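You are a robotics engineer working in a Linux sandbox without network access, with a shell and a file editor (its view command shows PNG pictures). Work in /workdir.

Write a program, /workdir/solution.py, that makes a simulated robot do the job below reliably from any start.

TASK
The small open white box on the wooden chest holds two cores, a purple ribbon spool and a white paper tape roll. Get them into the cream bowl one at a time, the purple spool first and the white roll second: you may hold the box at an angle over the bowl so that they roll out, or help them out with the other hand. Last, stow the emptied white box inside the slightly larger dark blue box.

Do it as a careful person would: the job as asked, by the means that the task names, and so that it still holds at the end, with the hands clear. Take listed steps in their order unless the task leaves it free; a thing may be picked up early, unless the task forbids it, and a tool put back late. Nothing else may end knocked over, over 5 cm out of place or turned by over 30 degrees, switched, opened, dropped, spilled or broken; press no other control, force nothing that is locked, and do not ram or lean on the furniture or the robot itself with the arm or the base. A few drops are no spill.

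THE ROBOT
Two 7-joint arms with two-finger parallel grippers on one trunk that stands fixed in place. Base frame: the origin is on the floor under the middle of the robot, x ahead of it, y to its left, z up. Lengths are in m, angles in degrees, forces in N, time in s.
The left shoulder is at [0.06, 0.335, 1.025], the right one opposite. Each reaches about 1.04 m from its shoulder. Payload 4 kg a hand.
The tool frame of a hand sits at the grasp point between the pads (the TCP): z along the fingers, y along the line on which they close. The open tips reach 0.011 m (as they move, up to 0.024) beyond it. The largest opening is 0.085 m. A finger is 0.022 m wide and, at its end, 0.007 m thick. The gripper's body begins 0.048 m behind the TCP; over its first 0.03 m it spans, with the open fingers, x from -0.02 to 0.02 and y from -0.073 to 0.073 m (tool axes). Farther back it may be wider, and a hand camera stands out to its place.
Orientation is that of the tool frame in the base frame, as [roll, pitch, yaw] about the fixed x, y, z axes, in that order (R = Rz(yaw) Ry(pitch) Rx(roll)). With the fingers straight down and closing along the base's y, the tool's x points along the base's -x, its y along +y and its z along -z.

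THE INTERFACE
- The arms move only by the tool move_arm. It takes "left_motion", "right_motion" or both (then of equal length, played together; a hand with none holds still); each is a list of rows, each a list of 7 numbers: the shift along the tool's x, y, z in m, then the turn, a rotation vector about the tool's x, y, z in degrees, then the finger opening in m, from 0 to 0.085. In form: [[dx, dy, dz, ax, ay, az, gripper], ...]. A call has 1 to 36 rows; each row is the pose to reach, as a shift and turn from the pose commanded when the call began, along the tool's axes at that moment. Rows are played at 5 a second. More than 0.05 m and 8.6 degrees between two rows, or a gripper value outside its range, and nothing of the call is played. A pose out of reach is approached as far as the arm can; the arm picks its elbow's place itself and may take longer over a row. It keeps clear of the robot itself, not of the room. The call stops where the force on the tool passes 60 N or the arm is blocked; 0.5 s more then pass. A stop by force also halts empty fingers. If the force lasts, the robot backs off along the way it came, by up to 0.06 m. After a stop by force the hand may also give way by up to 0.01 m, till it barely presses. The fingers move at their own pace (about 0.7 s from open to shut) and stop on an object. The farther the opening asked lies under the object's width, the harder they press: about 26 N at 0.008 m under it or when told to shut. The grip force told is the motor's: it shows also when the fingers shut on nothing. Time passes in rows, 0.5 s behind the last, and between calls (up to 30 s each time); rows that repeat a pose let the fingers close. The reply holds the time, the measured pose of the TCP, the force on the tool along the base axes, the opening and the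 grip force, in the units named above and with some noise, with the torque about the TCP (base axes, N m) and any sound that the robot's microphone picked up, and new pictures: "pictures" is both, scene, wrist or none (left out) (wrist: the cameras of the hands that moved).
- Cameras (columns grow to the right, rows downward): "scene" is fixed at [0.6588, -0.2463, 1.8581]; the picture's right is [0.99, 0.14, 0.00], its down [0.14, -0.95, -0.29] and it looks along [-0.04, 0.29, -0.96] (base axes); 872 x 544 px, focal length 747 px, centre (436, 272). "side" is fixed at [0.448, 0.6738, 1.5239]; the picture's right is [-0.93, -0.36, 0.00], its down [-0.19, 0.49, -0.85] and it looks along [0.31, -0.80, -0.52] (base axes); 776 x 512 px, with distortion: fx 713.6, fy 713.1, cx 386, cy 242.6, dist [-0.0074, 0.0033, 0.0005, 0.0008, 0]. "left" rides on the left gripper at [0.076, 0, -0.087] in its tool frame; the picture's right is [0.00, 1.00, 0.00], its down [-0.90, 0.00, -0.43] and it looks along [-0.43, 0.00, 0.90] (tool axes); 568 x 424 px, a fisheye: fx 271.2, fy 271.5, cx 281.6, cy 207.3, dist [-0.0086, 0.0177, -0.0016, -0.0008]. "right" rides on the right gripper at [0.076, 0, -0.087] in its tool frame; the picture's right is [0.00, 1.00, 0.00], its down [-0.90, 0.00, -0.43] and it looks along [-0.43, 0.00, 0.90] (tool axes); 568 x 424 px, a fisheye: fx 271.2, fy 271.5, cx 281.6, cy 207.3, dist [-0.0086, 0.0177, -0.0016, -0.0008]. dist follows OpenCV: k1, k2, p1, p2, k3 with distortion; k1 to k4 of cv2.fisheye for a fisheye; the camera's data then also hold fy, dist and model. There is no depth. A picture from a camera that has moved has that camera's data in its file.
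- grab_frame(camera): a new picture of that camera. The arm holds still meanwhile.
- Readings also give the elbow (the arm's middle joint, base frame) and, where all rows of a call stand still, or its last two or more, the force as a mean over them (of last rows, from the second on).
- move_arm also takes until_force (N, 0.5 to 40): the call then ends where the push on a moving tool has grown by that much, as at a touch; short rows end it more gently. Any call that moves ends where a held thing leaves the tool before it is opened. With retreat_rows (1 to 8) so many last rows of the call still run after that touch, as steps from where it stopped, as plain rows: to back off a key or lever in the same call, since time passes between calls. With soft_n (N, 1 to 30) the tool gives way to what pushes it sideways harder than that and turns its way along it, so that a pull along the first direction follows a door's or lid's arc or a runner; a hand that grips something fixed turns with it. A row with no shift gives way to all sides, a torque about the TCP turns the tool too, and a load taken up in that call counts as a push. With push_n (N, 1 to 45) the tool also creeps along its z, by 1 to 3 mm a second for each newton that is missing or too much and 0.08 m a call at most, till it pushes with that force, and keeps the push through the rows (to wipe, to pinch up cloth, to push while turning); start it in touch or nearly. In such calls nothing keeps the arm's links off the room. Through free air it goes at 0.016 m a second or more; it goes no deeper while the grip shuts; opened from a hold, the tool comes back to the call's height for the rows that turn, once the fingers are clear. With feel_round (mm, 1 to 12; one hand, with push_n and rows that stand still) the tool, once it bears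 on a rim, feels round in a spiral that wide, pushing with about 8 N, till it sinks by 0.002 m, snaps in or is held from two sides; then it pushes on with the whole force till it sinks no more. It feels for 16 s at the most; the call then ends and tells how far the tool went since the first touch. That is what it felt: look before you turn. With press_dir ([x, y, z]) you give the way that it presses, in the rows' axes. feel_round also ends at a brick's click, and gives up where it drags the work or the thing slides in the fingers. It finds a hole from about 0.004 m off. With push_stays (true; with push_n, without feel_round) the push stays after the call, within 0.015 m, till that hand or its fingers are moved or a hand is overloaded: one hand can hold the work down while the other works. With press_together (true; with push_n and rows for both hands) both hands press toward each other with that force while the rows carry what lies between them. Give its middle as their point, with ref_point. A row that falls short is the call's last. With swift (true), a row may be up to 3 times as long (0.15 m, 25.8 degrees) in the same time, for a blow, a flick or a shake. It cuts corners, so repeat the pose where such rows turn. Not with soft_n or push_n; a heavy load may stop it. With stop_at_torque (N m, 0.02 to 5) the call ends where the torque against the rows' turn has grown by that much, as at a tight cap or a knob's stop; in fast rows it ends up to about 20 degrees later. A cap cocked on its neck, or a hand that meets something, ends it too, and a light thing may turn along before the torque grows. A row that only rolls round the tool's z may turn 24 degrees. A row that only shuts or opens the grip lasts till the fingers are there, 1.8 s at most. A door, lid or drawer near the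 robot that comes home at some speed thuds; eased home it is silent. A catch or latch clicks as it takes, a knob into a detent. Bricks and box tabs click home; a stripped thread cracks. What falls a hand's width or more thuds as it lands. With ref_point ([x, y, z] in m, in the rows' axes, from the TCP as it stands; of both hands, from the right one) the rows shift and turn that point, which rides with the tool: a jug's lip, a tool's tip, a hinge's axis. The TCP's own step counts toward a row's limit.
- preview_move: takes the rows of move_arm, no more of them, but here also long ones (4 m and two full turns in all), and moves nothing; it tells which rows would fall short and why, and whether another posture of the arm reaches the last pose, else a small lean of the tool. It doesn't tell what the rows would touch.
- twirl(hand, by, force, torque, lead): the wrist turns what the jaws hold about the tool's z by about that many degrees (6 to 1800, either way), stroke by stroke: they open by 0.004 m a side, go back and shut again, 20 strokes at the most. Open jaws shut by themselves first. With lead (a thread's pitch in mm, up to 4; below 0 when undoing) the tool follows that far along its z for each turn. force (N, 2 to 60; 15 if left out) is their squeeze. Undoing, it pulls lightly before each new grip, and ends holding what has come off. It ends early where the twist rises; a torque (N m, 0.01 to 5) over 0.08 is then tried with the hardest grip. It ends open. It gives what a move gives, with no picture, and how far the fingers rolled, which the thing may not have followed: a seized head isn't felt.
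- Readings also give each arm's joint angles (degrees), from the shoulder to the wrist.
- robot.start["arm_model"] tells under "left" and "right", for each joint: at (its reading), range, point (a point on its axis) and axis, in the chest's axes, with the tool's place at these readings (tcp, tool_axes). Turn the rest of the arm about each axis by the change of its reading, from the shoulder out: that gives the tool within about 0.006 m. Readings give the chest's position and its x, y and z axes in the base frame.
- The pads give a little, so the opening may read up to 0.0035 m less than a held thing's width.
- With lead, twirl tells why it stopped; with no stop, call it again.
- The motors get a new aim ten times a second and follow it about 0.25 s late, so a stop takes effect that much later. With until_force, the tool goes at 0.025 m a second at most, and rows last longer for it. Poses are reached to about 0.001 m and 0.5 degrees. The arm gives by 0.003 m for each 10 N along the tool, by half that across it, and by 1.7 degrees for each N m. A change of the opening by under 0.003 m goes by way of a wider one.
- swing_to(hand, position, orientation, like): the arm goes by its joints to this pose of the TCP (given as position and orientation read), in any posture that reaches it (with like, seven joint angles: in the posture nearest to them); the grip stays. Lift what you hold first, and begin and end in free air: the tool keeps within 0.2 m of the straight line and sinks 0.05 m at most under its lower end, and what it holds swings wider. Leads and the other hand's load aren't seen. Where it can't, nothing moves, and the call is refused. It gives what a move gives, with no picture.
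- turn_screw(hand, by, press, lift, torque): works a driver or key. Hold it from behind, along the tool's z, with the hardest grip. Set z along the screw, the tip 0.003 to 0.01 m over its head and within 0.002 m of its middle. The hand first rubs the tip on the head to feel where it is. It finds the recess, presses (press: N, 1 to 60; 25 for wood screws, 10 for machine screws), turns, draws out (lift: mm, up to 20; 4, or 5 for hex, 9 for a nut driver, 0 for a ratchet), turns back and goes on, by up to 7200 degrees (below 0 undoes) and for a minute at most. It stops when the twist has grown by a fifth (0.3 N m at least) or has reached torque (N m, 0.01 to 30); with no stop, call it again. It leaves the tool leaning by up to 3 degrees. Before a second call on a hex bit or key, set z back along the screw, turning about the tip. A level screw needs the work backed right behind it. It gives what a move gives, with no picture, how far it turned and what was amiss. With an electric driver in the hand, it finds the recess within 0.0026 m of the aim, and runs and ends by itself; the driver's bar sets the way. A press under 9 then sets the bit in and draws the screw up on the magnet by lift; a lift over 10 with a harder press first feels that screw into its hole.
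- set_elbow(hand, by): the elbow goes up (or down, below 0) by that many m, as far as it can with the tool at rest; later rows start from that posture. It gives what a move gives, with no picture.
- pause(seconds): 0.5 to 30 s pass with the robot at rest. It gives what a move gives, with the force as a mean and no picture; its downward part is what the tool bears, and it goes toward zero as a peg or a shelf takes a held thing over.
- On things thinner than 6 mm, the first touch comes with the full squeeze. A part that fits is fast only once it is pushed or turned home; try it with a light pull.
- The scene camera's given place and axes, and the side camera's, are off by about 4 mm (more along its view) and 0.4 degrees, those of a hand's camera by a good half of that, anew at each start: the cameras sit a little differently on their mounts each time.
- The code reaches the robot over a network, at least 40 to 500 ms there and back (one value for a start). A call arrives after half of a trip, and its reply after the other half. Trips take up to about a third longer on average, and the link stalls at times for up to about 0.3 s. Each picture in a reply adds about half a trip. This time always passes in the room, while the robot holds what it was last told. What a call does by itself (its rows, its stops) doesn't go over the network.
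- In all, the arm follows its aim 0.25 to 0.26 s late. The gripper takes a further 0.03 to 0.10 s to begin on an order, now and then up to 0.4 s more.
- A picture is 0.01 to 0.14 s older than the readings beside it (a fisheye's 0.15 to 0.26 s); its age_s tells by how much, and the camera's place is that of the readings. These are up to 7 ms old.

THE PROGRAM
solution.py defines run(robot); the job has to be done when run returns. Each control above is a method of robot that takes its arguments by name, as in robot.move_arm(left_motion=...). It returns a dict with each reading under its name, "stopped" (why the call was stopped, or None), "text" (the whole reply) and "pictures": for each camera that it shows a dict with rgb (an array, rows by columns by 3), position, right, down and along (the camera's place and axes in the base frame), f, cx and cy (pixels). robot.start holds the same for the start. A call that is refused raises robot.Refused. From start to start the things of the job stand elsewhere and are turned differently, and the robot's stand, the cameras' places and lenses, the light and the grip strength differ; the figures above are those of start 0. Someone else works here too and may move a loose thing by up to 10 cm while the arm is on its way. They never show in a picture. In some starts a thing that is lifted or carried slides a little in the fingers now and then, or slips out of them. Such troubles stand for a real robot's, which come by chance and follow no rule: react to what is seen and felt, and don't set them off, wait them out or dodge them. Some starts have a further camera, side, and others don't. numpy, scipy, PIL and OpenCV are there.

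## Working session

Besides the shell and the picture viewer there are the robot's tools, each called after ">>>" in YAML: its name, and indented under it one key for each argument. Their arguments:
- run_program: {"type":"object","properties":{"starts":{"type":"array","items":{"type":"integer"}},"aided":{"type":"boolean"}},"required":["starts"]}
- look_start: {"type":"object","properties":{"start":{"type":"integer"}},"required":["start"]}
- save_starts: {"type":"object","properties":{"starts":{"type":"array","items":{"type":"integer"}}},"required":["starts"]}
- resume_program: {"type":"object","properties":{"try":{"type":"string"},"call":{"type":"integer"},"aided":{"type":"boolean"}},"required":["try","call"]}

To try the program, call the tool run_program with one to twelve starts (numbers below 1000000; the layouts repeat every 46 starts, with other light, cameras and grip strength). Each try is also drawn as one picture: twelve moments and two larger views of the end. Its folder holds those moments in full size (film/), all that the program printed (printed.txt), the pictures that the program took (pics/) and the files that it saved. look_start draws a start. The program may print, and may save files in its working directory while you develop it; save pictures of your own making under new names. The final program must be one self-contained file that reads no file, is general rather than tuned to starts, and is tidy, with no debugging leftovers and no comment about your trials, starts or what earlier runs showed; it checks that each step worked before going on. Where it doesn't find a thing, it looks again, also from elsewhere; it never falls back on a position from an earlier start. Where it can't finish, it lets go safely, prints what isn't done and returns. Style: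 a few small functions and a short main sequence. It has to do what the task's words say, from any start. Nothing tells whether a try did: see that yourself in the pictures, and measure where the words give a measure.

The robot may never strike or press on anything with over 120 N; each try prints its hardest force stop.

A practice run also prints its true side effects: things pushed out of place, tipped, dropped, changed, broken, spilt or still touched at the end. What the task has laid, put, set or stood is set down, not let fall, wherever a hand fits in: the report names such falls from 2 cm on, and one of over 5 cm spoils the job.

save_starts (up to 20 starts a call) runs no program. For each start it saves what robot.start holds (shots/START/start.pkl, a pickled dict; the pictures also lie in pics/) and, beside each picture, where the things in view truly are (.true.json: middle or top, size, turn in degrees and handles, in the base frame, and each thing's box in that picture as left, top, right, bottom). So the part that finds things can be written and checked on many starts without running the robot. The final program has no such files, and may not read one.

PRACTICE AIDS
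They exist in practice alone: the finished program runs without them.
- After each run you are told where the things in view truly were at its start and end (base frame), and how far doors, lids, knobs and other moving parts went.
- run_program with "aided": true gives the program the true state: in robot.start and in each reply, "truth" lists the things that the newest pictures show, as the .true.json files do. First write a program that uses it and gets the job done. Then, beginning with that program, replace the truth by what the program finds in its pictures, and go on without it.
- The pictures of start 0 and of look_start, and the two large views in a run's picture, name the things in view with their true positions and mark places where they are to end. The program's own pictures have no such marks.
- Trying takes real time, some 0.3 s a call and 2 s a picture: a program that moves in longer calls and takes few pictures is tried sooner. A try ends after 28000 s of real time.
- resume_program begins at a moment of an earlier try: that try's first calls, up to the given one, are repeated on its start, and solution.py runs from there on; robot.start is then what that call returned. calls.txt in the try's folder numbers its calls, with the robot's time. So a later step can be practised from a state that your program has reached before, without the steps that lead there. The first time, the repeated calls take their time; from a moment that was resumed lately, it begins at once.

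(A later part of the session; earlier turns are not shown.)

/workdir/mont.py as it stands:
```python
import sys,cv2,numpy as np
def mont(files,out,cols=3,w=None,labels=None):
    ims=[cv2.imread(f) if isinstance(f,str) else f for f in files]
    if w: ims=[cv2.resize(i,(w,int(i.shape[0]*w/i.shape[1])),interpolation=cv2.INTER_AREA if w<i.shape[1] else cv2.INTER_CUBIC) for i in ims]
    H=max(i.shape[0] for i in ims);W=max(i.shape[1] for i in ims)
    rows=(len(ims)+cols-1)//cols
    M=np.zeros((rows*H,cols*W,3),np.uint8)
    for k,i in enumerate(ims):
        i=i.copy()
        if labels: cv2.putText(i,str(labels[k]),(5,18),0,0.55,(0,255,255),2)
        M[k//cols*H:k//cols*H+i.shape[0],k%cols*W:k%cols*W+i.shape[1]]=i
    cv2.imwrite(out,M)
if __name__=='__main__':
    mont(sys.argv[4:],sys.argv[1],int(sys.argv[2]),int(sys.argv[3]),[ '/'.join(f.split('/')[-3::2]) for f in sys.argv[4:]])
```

View /workdir/v/a.png

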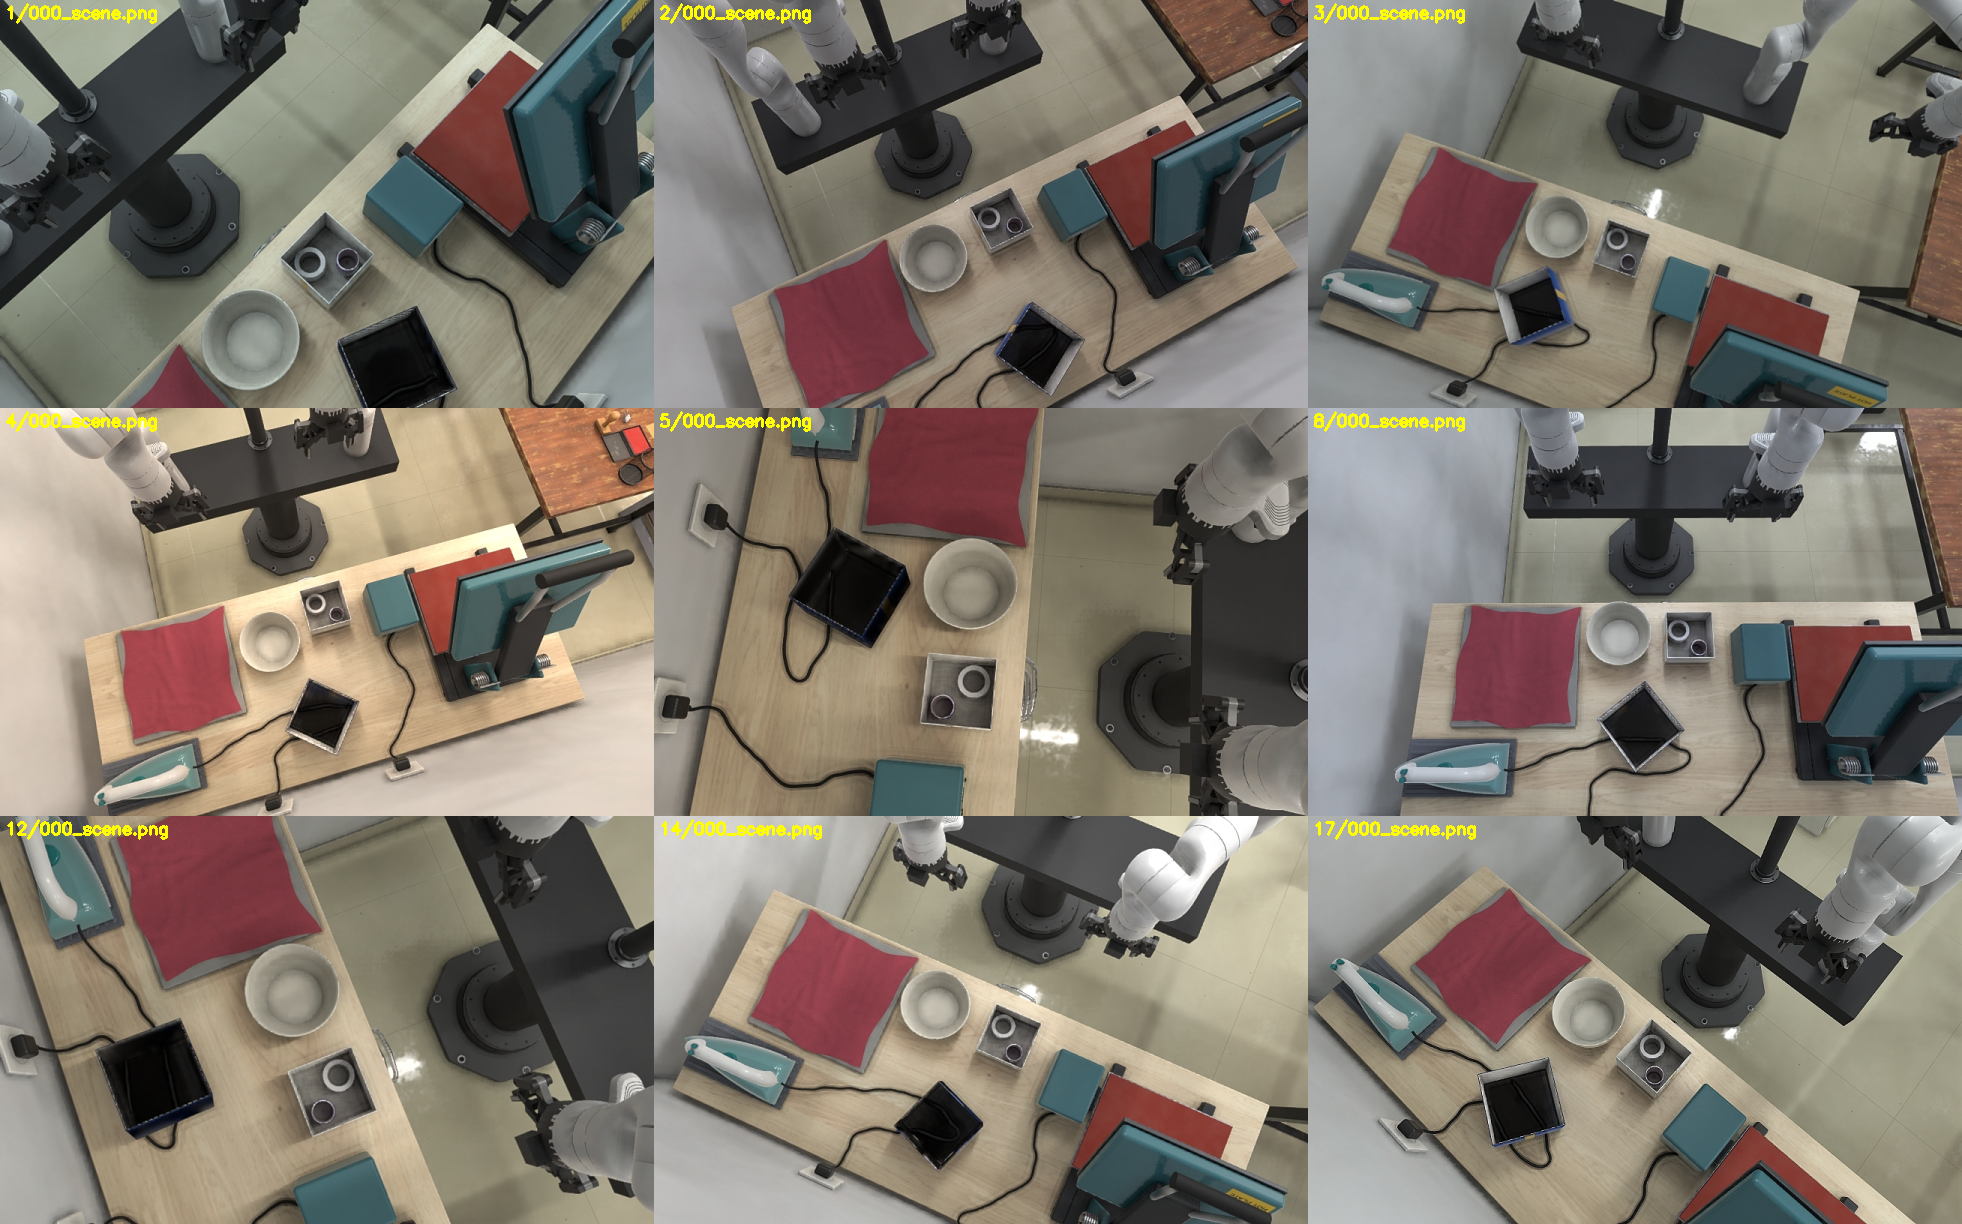

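View /workdir/v/b.png

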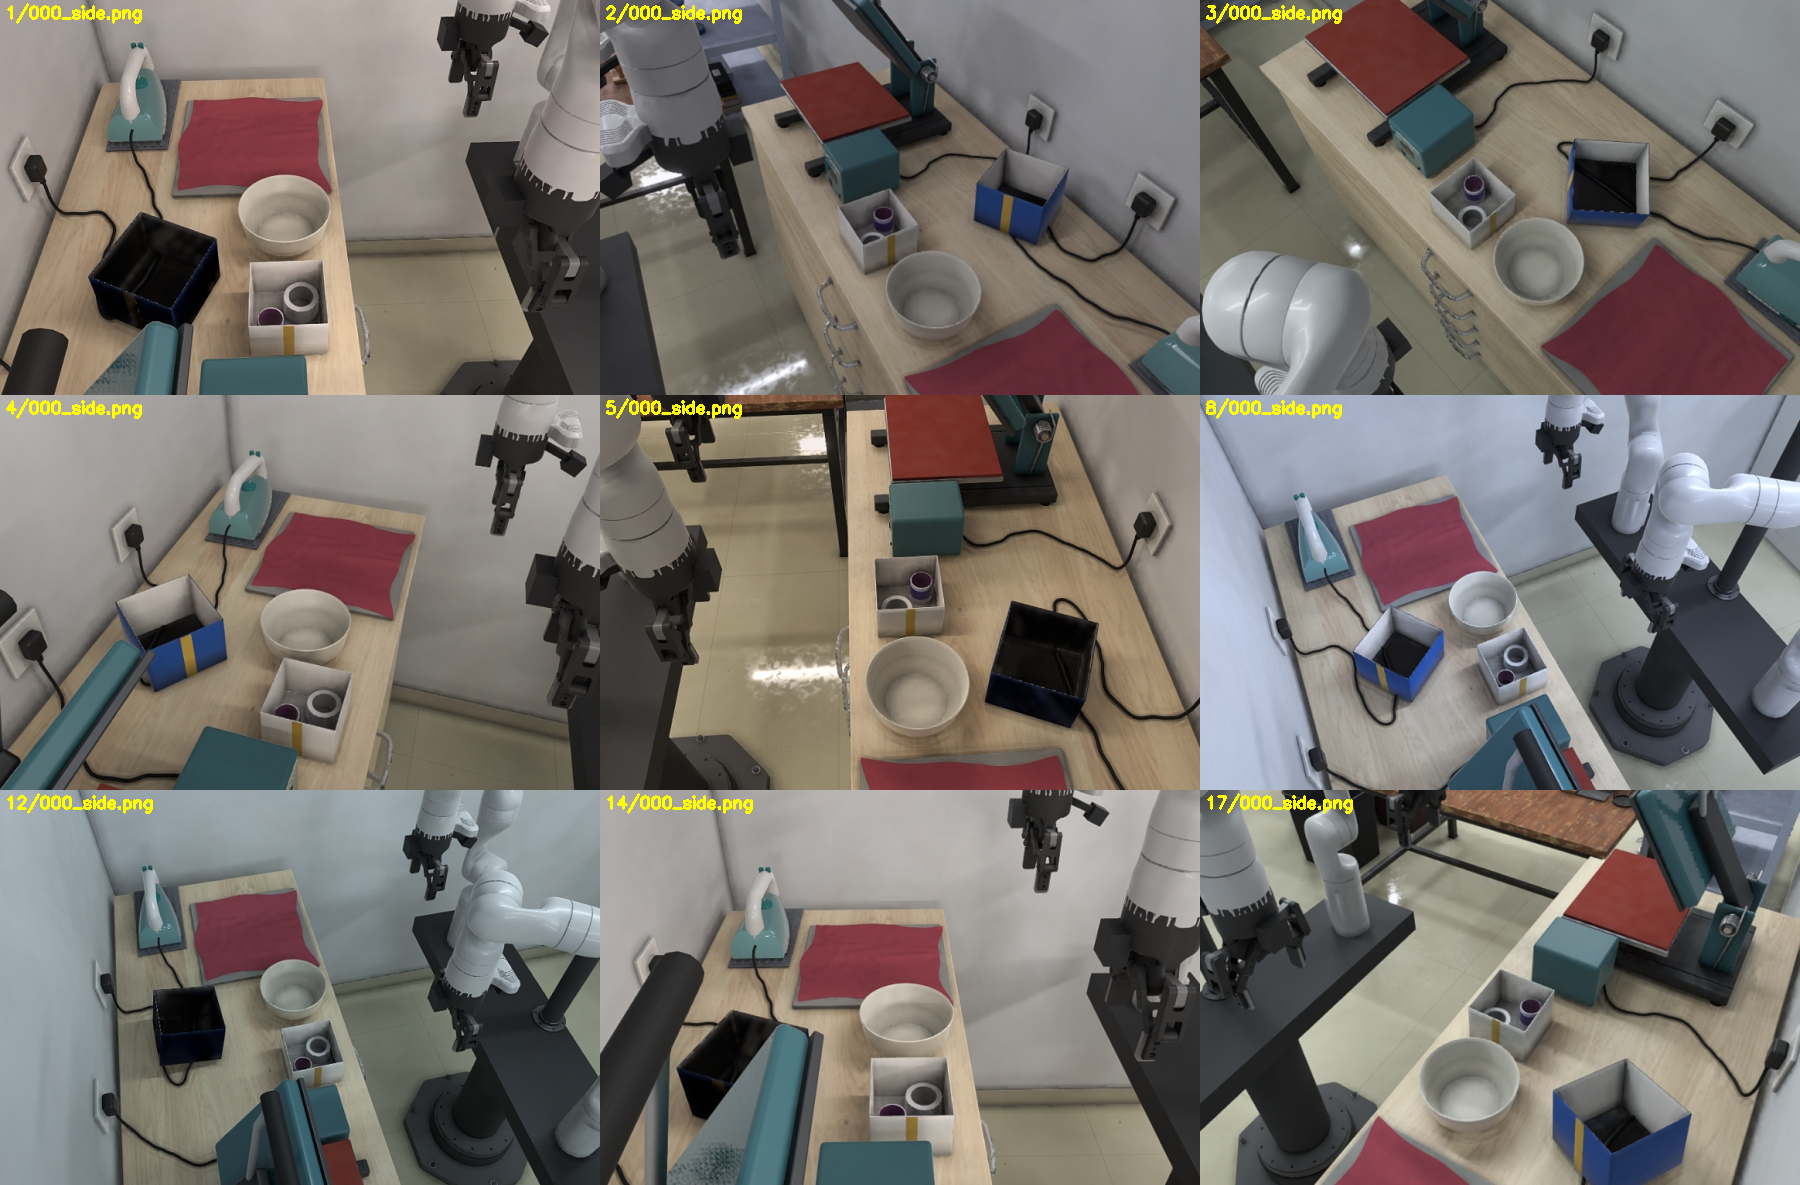

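```bash
cd /workdir; cat > crop.py <<'E'
import sys,json,cv2,numpy as np
from mont import mont
name,cam,out=sys.argv[1:4]
ims=[];lab=[]
for s in sys.argv[4:]:
    T={t['name']:t for t in json.load(open(f'shots/{s}/pics/000_{cam}.true.json'))['things']}
    t=[v for k,v in T.items() if name in k]
    if not t: continue
    t=t[0]
    b=t['box'];c=((b[0]+b[2])//2,(b[1]+b[3])//2);r=int(max(b[2]-b[0],b[3]-b[1])*0.65)
    im=cv2.imread(f'shots/{s}/pics/000_{cam}.png')
    im=cv2.getRectSubPix(im,(2*r,2*r),c)
    im=(255*(im/255.)**0.6).astype(np.uint8)
    ims.append(cv2.resize(im,(400,400),interpolation=cv2.INTER_CUBIC));lab.append(f"{s} y{t['yaw']} t{t['tilt']}")
mont(ims,out,4,None,lab)
E
python3 crop.py blue scene v/a.png 0 1 2 3 5 12 14 17 26 31 23 35;python3 crop.py blue side v/b.png 0 1 2 3 5 12 14 17 26 31 23 35; python3 crop.py "white gift" side v/c.png 0 1 2 3 5 12 14 17
```

```text
(no output)
```

View /workdir/v/a.png

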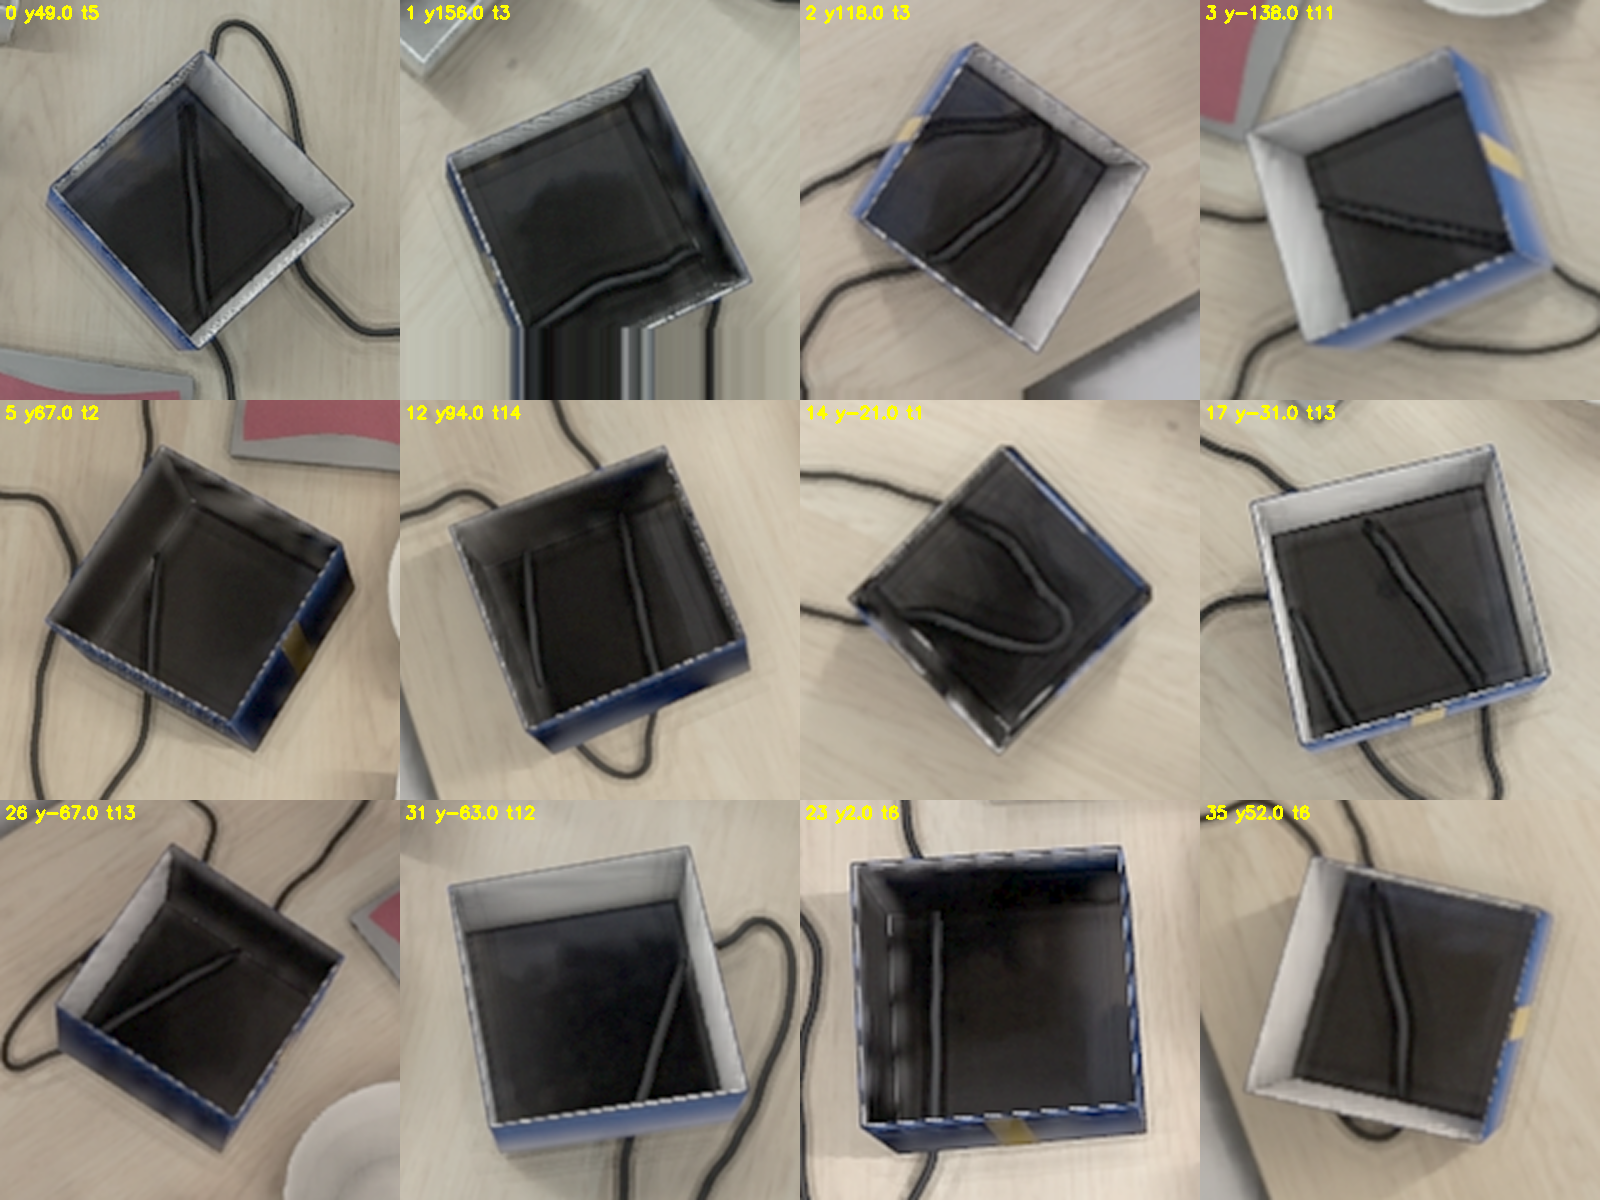

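View /workdir/v/b.png

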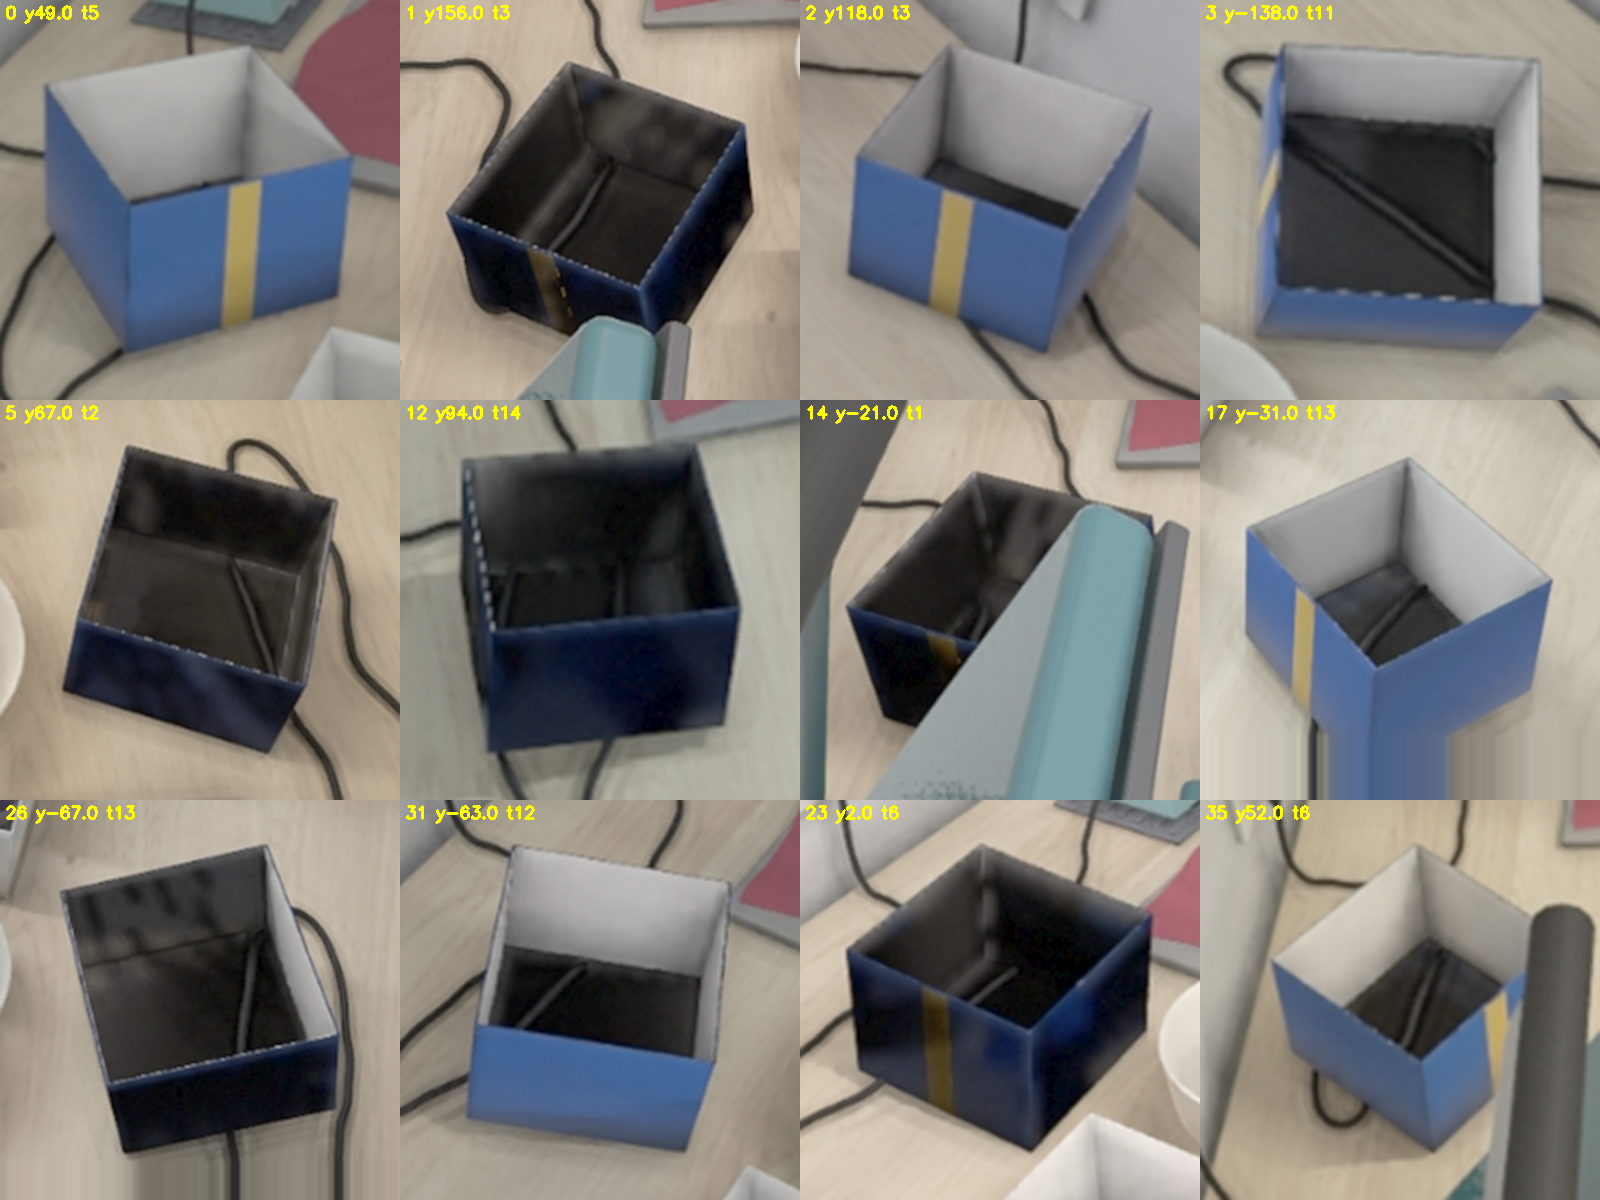

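View /workdir/v/c.png

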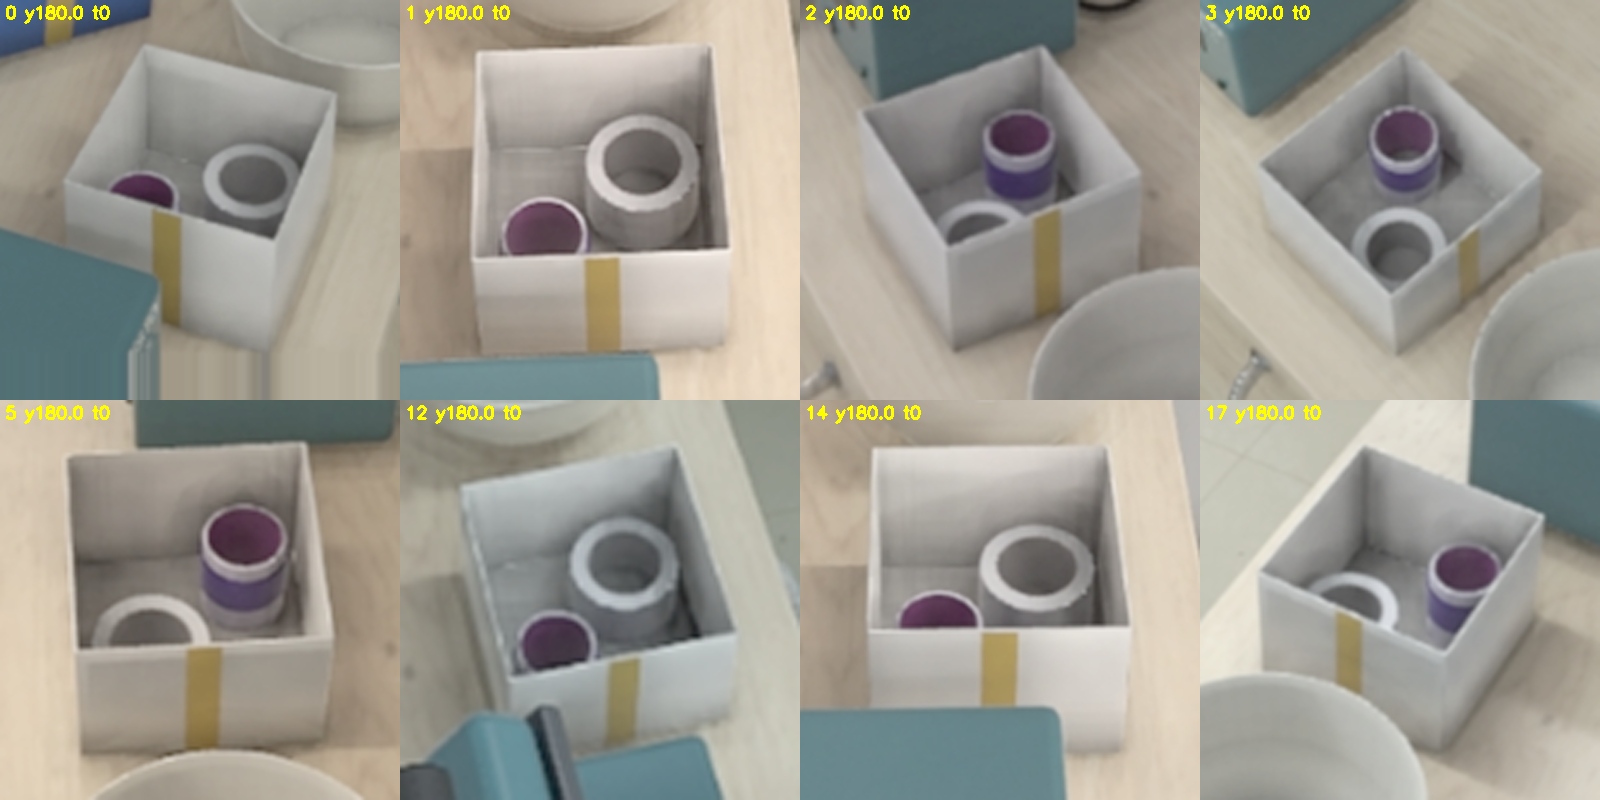

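```bash
cd /workdir; cat > geo.py <<'E'
import numpy as np, cv2, pickle, json, glob
from scipy.spatial.transform import Rotation as Rot
def project(cam,P):
    P=np.asarray(P,float)
    d=P-np.asarray(cam['position'])
    x,y,z=d@np.asarray(cam['right']),d@np.asarray(cam['down']),d@np.asarray(cam['along'])
    k=cam.get('dist')
    if cam.get('model')=='fisheye':
        r=np.hypot(x,y)+1e-12;t=np.arctan2(r,z);t2=t*t
        s=t*(1+t2*(k[0]+t2*(k[1]+t2*(k[2]+t2*k[3]))))/r
        u,v=x*s,y*s
    else:
        u,v=x/z,y/z
        if k is not None:
            r2=u*u+v*v;s=1+r2*(k[0]+r2*(k[1]+r2*k[4]))
            u,v=u*s+2*k[2]*u*v+k[3]*(r2+2*u*u),v*s+k[2]*(r2+2*v*v)+2*k[3]*u*v
    return np.stack([cam['cx']+cam['f']*u,cam['cy']+cam.get('fy',cam['f'])*v],-1)
def load(s):
    d=pickle.load(open(f'shots/{s}/start.pkl','rb'));T={}
    for f in glob.glob(f'shots/{s}/pics/*.true.json'):
        for t in json.load(open(f))['things']: T[t['name']]=t
    return d,T
E
cat > t1.py <<'E'
from geo import *
from mont import mont
ims=[]
for s in (12,17,26,31):
    d,T=load(s);b=T['small blue gift box']
    for c in ('scene','side'):
        cam=d['pictures'][c];im=(255*(cam['rgb'][...,::-1]/255.)**.6).astype(np.uint8)
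        K=3;im=cv2.resize(im,None,fx=K,fy=K,interpolation=cv2.INTER_CUBIC)
        R=Rot.from_euler('z',b['yaw'],degrees=True).as_matrix()
        for z,col in((.957,(0,255,0)),(.85,(0,0,255))):
            P=np.array([[1,1,0],[1,-1,0],[-1,-1,0],[-1,1,0]])*.072@R.T+[b['centre'][0],b['centre'][1],z]
            cv2.polylines(im,[((project(cam,P)+.5)*K).astype(np.int32)],True,col,1)
        bx=np.array(b['box'])*K;cv2.rectangle(im,tuple(bx[:2]),tuple(bx[2:]),(255,0,255),1)
        ims.append(cv2.resize(cv2.getRectSubPix(im,(660,660),tuple(map(float,project(cam,b['centre'])*K))),(450,450)))
mont(ims,'v/a.png',4)
E
python3 t1.py
```

```text
(no output)
```

View /workdir/v/a.png

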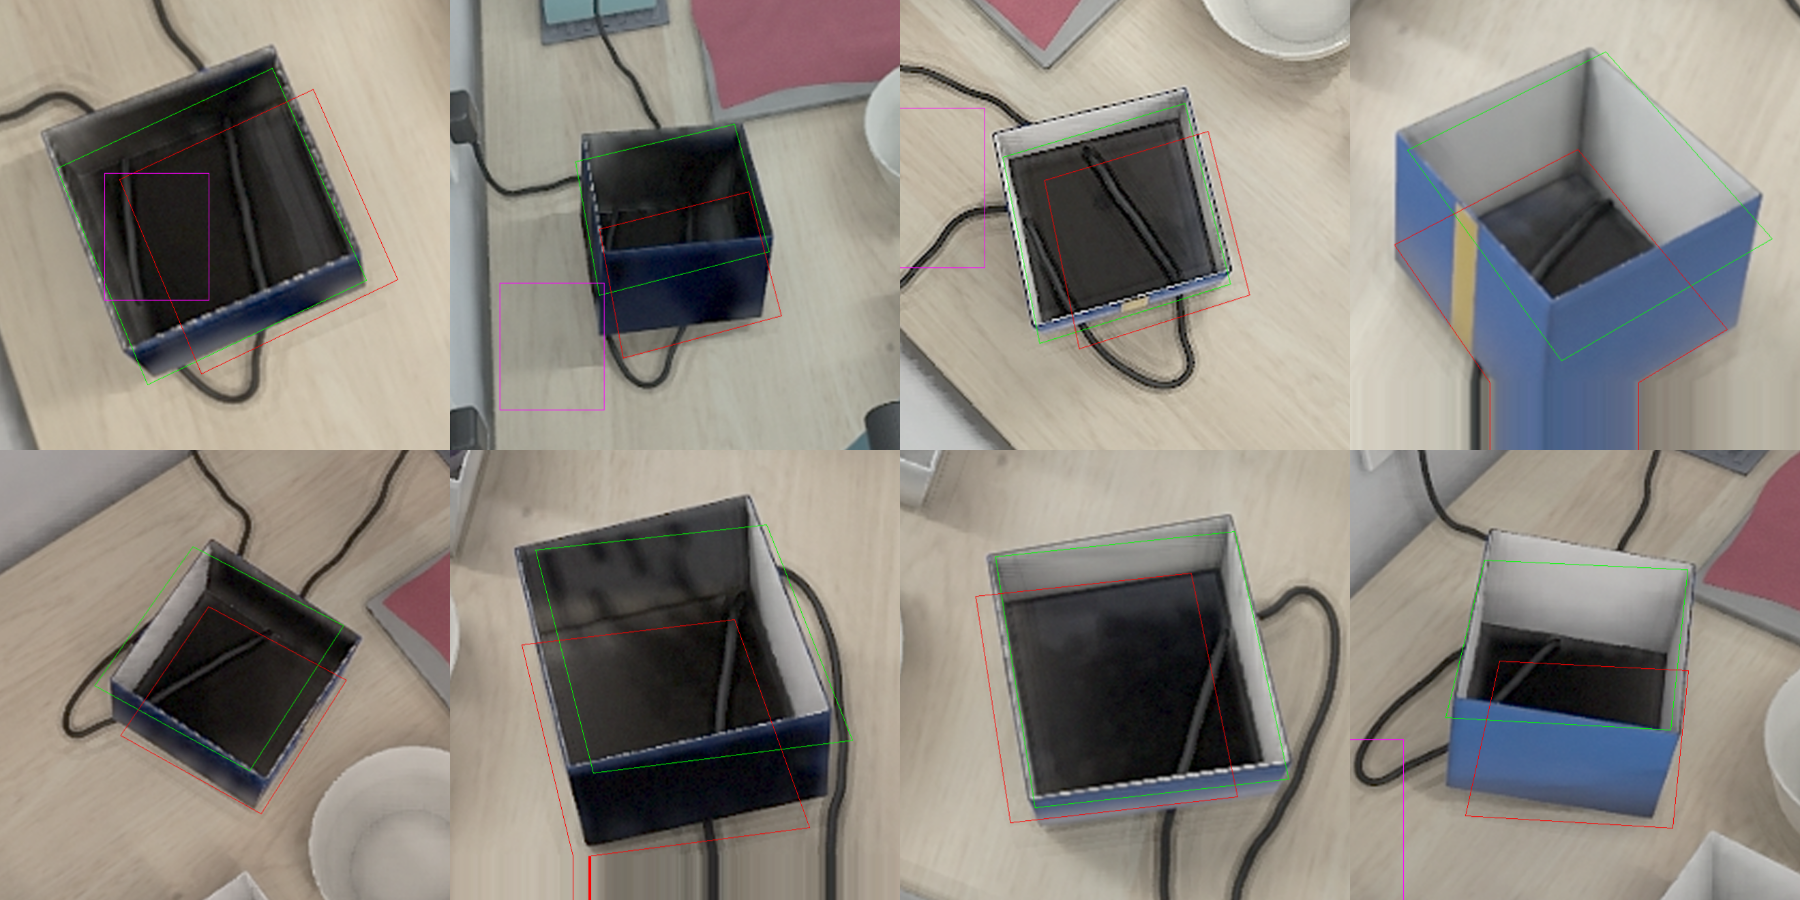

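```bash
cd /workdir; cat > solution.py <<'E'
import numpy as np, pickle
from scipy.spatial.transform import Rotation as Rot
def tool(lean, heading, roll=0):
    """fingers lean by `lean` towards `heading`; roll 0 has the camera on top/far side"""
    return (Rot.from_euler('z',heading,degrees=True)*Rot.from_euler('y',-lean,degrees=True)*Rot.from_euler('x',180,degrees=True)*Rot.from_euler('z',roll,degrees=True))
class Arm:
    def __init__(s,robot,hand):
        s.robot,s.hand=robot,hand;s.take(robot.start);s.grip=.085
    def take(s,r):
        s.r=r;s.p=np.array(r[s.hand+'_position']);s.R=Rot.from_euler('xyz',r[s.hand+'_orientation'],degrees=True);return r
    def rows(s,way,step=.04,turn=8):
        out=[];p,R=s.p,s.R
        for q,Q in way:
            q=np.array(q);d=(R.inv()*Q).as_rotvec()
            n=int(max(1,np.ceil(np.linalg.norm(q-p)/step),np.ceil(np.degrees(np.linalg.norm(d))/turn)))
            for k in range(1,n+1): out.append((p+(q-p)*k/n,R*Rot.from_rotvec(d*k/n)))
            p,R=q,Q
        return out
    def rel(s,poses):
        return [[*map(float,s.R.inv().apply(p-s.p)),*map(float,(s.R.inv()*R).as_rotvec(degrees=True)),s.grip] for p,R in poses]
    def go(s,*way,**kw):
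        P=s.rows(way)
        for i in range(0,len(P),20):
            s.take(s.robot.move_arm(**{s.hand+'_motion':s.rel(P[i:i+20])},**kw))
        print('go',way[-1][0],s.p,s.r['stopped'],s.r[s.hand+'_joint angles'],s.r['t'])
        return s.r
def run(robot):
    log=[]
    def T(r): 
        return {t['name']:t for t in r['truth']}
    t=T(robot.start);print(t.keys())
    w=np.array(t['small white gift box']['centre']);b=np.array(t['small blue gift box']['centre']);o=np.array(t['scrap bowl']['centre'])
    for i in range(4):
        robot.pause(seconds=1.3)
        r=robot.grab_frame(camera='scene');print(r.keys(),T(r)['small blue gift box'])
    L=Arm(robot,'left')
    def snap(c='left'):
        r=robot.grab_frame(camera=c);log.append(r)
    L.go((w+[0,0,.13],tool(10,-20,180)));snap();print(L.r['text'])
    L.go((w+[0,0,.13],tool(10,-20,90)));snap();snap('side');snap('scene')
    L.go((w+[0,0,.13],tool(10,-20,0)));snap();snap('side')
    L.grip=0
    L.go((w+[0,0,.13],tool(45,-20,0)));snap();snap('side')
    r=robot.preview_move(left_motion=L.rel([(b+[0,0,.15],tool(45,-20,0)),(b+[0,0,.15],tool(0,-20,0)),(b+[0,0,.25],tool(20,-20,0))]));print({k:v for k,v in r.items()})
    r=robot.preview_move(left_motion=L.rel([(b+[-.05,0,.15],tool(50,-20,0))]));print({k:v for k,v in r.items()})
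    L.grip=.085
    L.go((b+[-.08,0,.15],tool(50,-20,0)));snap();snap('scene')
    L.go((b+[-.03,0,.15],tool(55,-20,0)));snap()
    r=robot.grab_frame(camera='scene');print(T(r).get('small blue gift box'))
    pickle.dump(log,open('log.pkl','wb'))
E
```

```text
(no output)
```

>>> run_program:
  starts: [12]
  aided: true

```text
start 12: the program ran to its end; ended at 23 s after 28 calls; force stops 0; side effects: none; picture: runs/003_start12/film.png
truly, at the start (base frame, m): purple ribbon spool middle [0.667, 0.077, 0.88], turned 180.0 degrees; scrap bowl middle [0.64, -0.14, 0.888], turned 180.0 degrees; white tape roll middle [0.618, 0.028, 0.872], turned 180.0 degrees; small white gift box middle [0.64, 0.05, 0.894], turned 180.0 degrees; small blue gift box middle [0.909, -0.078, 0.926], turned 94.0 degrees; heat press power key middle [0.618, 0.25, 0.88], slid to -0.0 (shut 0.0, open 0.002)
truly, at the end (base frame, m): purple ribbon spool middle [0.667, 0.077, 0.88], turned 180.0 degrees; scrap bowl middle [0.64, -0.14, 0.888], turned 180.0 degrees; white tape roll middle [0.618, 0.028, 0.872], turned 180.0 degrees; small white gift box middle [0.64, 0.05, 0.894], turned 180.0 degrees; small blue gift box middle [0.909, -0.078, 0.926], turned 94.0 degrees; iron cord middle [0.962, -0.155, 0.874]; iron plug middle [1.088, -0.2, 0.98], turned -90.0 degrees; heat press plug middle [1.088, 0.12, 0.98], turned -90.0 degrees; heat press cord middle [0.949, 0.181, 0.866]; top paper chest drawer middle [0.735, 0.02, 0.731], slid to 0.0 (shut 0.0, open 0.453); red wrapping cloth middle [0.705, -0.402, 0.863], its own corners [[0.544, -0.235, 0.862], [0.54, -0.54, 0.866], [0.846, -0.557, 0.864], [0.852, -0.252, 0.863]], 100% lying open; felted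 pressing board middle [0.703, -0.4, 0.856], turned -90.0 degrees
truly, parts that move: heat press power key slides from 0 (shut) to 2 (open) mm: -0 at the start, -0 to -0 on the way, -0 at the end; top paper chest drawer slides from 0 (shut) to 453 (open) mm: 0 at the start, 0 to 0 on the way, 0 at the end; heat press lid turns from 0 (shut) to 55 (open) degrees: 54.9 at the start, 54.9 to 54.9 on the way, 54.9 at the end; second paper chest drawer slides from 0 (shut) to 453 (open) mm: 0 at the start, 0 to 0 on the way, 0 at the end
938, 0.44, 1.015], 'now': 54.9, 'shut_open': [0.0, 55.0]}], 'pictures': {}}
{'stopped': None, 'text': 'every row is in reach', 'every row is in reach': '', 'truth': [{'name': 'purple ribbon spool', 'centre': [0.667, 0.077, 0.88], 'size': [0.044, 0.044, 0.052], 'yaw': 180.0, 'tilt': 0, 'foot_top_z': [0.854, 0.906]}, {'name': 'scrap bowl', 'centre': [0.64, -0.14, 0.888], 'size': [0.166, 0.162, 0.076], 'yaw': 180.0, 'tilt': 0, 'foot_top_z': [0.85, 0.926]}, {'name': 'white tape roll', 'centre': [0.618, 0.028, 0.872], 'size': [0.057, 0.057, 0.037], 'yaw': 180.0, 'tilt': 0, 'foot_top_z': [0.854, 0.891]}, {'name': 'small white gift box', 'centre': [0.64, 0.05, 0.894], 'size': [0.118, 0.118, 0.087], 'yaw': 180.0, 'tilt': 0, 'foot_top_z': [0.85, 0.937]}, {'name': 'small blue gift box', 'centre': [0.909, -0.078, 0.926], 'size': [0.144, 0.144, 0.107], 'yaw': 94.0, 'tilt': 14, 'foot_top_z': [0.85, 1.001]}, {'name': 'heat press power key', 'centre': [0.618, 0.25, 0.88], 'handles': [[0.616, 0.25, 0.88]], 'moves': 'slides', 'axis': [1.0, 0.0, 0.0], 'now': -0.0, 'shut_open': [0.0, 0.002]}, {'name': 'top paper chest drawer', 'centre': [0.735, 0.02, 0.731], 'handles': [[0.5, 0.02, 0.752]], 'moves': 'slides', 'axis': [-1.0, 0.0, 0.0], 'now': 0.0, 'shut_open':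 [0.0, 0.453]}, {'name': 'heat press', 'centre': [0.788, 0.38, 0.945], 'size': [0.42, 0.4, 0.19], 'yaw': -90.0, 'tilt': 0, 'foot_top_z': [0.85, 1.04]}, {'name': 'heat press cord', 'centre': [0.949, 0.181, 0.866], 'corners': [[1.076, 0.114, 0.886], [1.076, 0.122, 0.943], [0.758, 0.225, 0.88], [0.758, 0.225, 0.88]], 'top_z': 0.95}, {'name': 'iron cord', 'centre': [0.962, -0.155, 0.874], 'corners': [[0.958, -0.4, 0.903], [1.078, -0.201, 0.9], [0.955, 0.034, 0.853], [0.909, -0.012, 0.884]], 'top_z': 0.95}, {'name': 'heat press plug', 'centre': [1.088, 0.12, 0.98], 'size': [0.036, 0.04, 0.043], 'yaw': -90.0, 'tilt': 90, 'foot_top_z': [0.96, 1.0]}, {'name': 'heat press lid', 'centre': [0.813, 0.44, 1.16], 'handles': [[0.784, 0.44, 1.358]], 'moves': 'turns', 'axis': [0.0, 1.0, 0.0], 'pivot': [0.938, 0.44, 1.015], 'now': 54.9, 'shut_open': [0.0, 55.0]}], 'pictures': {}}
go [ 0.829 -0.078  1.076] [ 0.832  -0.0757  1.0767] None [24.2, 52.0, -19.9, 41.6, 35.7, 41.6, -26.9] 22.0
go [ 0.879 -0.078  1.076] [ 0.8767 -0.0787  1.0767] None [23.6, 56.8, -19.5, 35.7, 36.2, 36.5, -24.8] 23.2
{'name': 'small blue gift box', 'centre': [0.909, -0.078, 0.926], 'size': [0.144, 0.144, 0.107], 'yaw': 94.0, 'tilt': 14, 'foot_top_z': [0.85, 1.001]}
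```

```bash
cd /workdir; ls -R runs/003_start12 | head -70 | tr '\n' ' '; cut -c1-420 runs/003_start12/printed.txt; cd runs/003_start12; python3 ../../mont.py ../../v/a.png 3 600 pics/*left.png;  python3 ../../mont.py ../../v/b.png 3 650 $(ls pics/*side.png | tail -3)
```

```text
runs/003_start12: calls.txt film film.png log.pkl pics printed.txt solution.py  runs/003_start12/film: 00_0s.png 01_2s.png 02_4s.png 03_6s.png 04_8s.png 05_15s.png 06_15s.png 07_15s.png 08_20s.png 09_22s.png 10_23s.png 11_23s.png  runs/003_start12/pics: 000_left.json 000_left.png 000_right.json 000_right.png 000_scene.json 000_scene.png 000_side.json 000_side.png 002_scene.json 002_scene.png 004_scene.json 004_scene.png 006_scene.json 006_scene.png 008_scene.json 008_scene.png 010_left.json 010_left.png 013_left.json 013_left.png 014_side.json 014_side.png 015_scene.json 015_scene.png 017_left.json 017_left.png 018_side.json 018_side.png 020_left.json 020_left.png 021_side.json 021_side.png 026_left.json 026_left.png 027_scene.json 027_scene.png 029_left.json 029_left.png 030_scene.json 030_scene.png dict_keys(['purple ribbon spool', 'scrap bowl', 'white tape roll', 'small white gift box', 'small blue gift box', 'heat press power key'])
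dict_keys(['stopped', 'text', 'taken', 'truth', 'pictures']) {'name': 'small blue gift box', 'centre': [0.909, -0.078, 0.926], 'size': [0.144, 0.144, 0.107], 'yaw': 94.0, 'tilt': 14, 'foot_top_z': [0.85, 1.001]}
dict_keys(['stopped', 'text', 'taken', 'truth', 'pictures']) {'name': 'small blue gift box', 'centre': [0.909, -0.078, 0.926], 'size': [0.144, 0.144, 0.107], 'yaw': 94.0, 'tilt': 14, 'foot_top_z': [0.85, 1.001]}
dict_keys(['stopped', 'text', 'taken', 'truth', 'pictures']) {'name': 'small blue gift box', 'centre': [0.909, -0.078, 0.926], 'size': [0.144, 0.144, 0.107], 'yaw': 94.0, 'tilt': 14, 'foot_top_z': [0.85, 1.001]}
dict_keys(['stopped', 'text', 'taken', 'truth', 'pictures']) {'name': 'small blue gift box', 'centre': [0.909, -0.078, 0.926], 'size': [0.144, 0.144, 0.107], 'yaw': 94.0, 'tilt': 14, 'foot_top_z': [0.85, 1.001]}
go [0.64  0.05  1.024] [0.6407 0.049  1.0223] None [9.9, 47.3, -44.8, 50.1, 35.2, 82.7, 157.1] 10.9
t: 10.9
left_position: [0.6407, 0.049, 1.0223]
left_orientation: [-180.0, 10.0, 160.0]
left_force: [-0.6, 0.7, 0.1]
left_wrist_torque: [0.0, 0.0, -0.01]
left_opening: 0.085
left_gripper_force: 0.0
left_joint angles: [9.9, 47.3, -44.8, 50.1, 35.2, 82.7, 157.1]
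left_elbow: [0.3621, 0.285, 1.3153]
right_position: [0.3479, -0.1434, 1.2006]
right_orientation: [180.0, 0.0, 179.9]
right_force: [-0.4, -0.7, 0.0]
right_wrist_torque: [-0.02, 0.01, 0.0]
right_opening: 0.0851
right_gripper_force: 0.1
right_joint angles: [30.7, 4.9, -2.3, 73.0, 0.2, 102.1, 147.0]
right_elbow: [0.0952, -0.3146, 1.4454]
left joints allow a turn about the tool's z of: [20.0, -360.0]
chest position: [0.0, -0.0001, 1.0248]
chest axes: [[1.0, 0.0, 0.0], [0.0, 1.0, 0.0], [0.0, 0.0, 1.0]]
go [0.64  0.05  1.024] [0.6396 0.0516 1.0252] None [15.2, 43.5, -27.4, 50.7, 21.1, 79.7, 73.8] 14.8
go [0.64  0.05  1.024] [0.6396 0.0496 1.0235] None [22.6, 41.7, -8.8, 50.8, 7.5, 78.1, -9.8] 18.0
go [0.64  0.05  1.024] [0.6394 0.0493 1.0243] None [20.1, 23.4, -11.9, 99.7, 42.6, 16.6, -45.7] 19.9
{'stopped': None, 'text': 'left hand would fall short: row 1, 2, 3 (row 1: joint 4 at its end (1 is at the shoulder); short by 0.038 m and 0.0 degrees; no clear posture reaches the last pose from here)', 'left hand would fall short': 'row 1, 2, 3 (row 1: joint 4 at its end (1 is at the shoulder); short by 0.038 m and 0.0 degrees; no clear posture reaches the last pose from here)', 'truth': [{'name': 'purple ribbon sp
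{'stopped': None, 'text': 'every row is in reach', 'every row is in reach': '', 'truth': [{'name': 'purple ribbon spool', 'centre': [0.667, 0.077, 0.88], 'size': [0.044, 0.044, 0.052], 'yaw': 180.0, 'tilt': 0, 'foot_top_z': [0.854, 0.906]}, {'name': 'scrap bowl', 'centre': [0.64, -0.14, 0.888], 'size': [0.166, 0.162, 0.076], 'yaw': 180.0, 'tilt': 0, 'foot_top_z': [0.85, 0.926]}, {'name': 'white tape roll', 'centre': 
go [ 0.829 -0.078  1.076] [ 0.832  -0.0757  1.0767] None [24.2, 52.0, -19.9, 41.6, 35.7, 41.6, -26.9] 22.0
go [ 0.879 -0.078  1.076] [ 0.8767 -0.0787  1.0767] None [23.6, 56.8, -19.5, 35.7, 36.2, 36.5, -24.8] 23.2
{'name': 'small blue gift box', 'centre': [0.909, -0.078, 0.926], 'size': [0.144, 0.144, 0.107], 'yaw': 94.0, 'tilt': 14, 'foot_top_z': [0.85, 1.001]}
```

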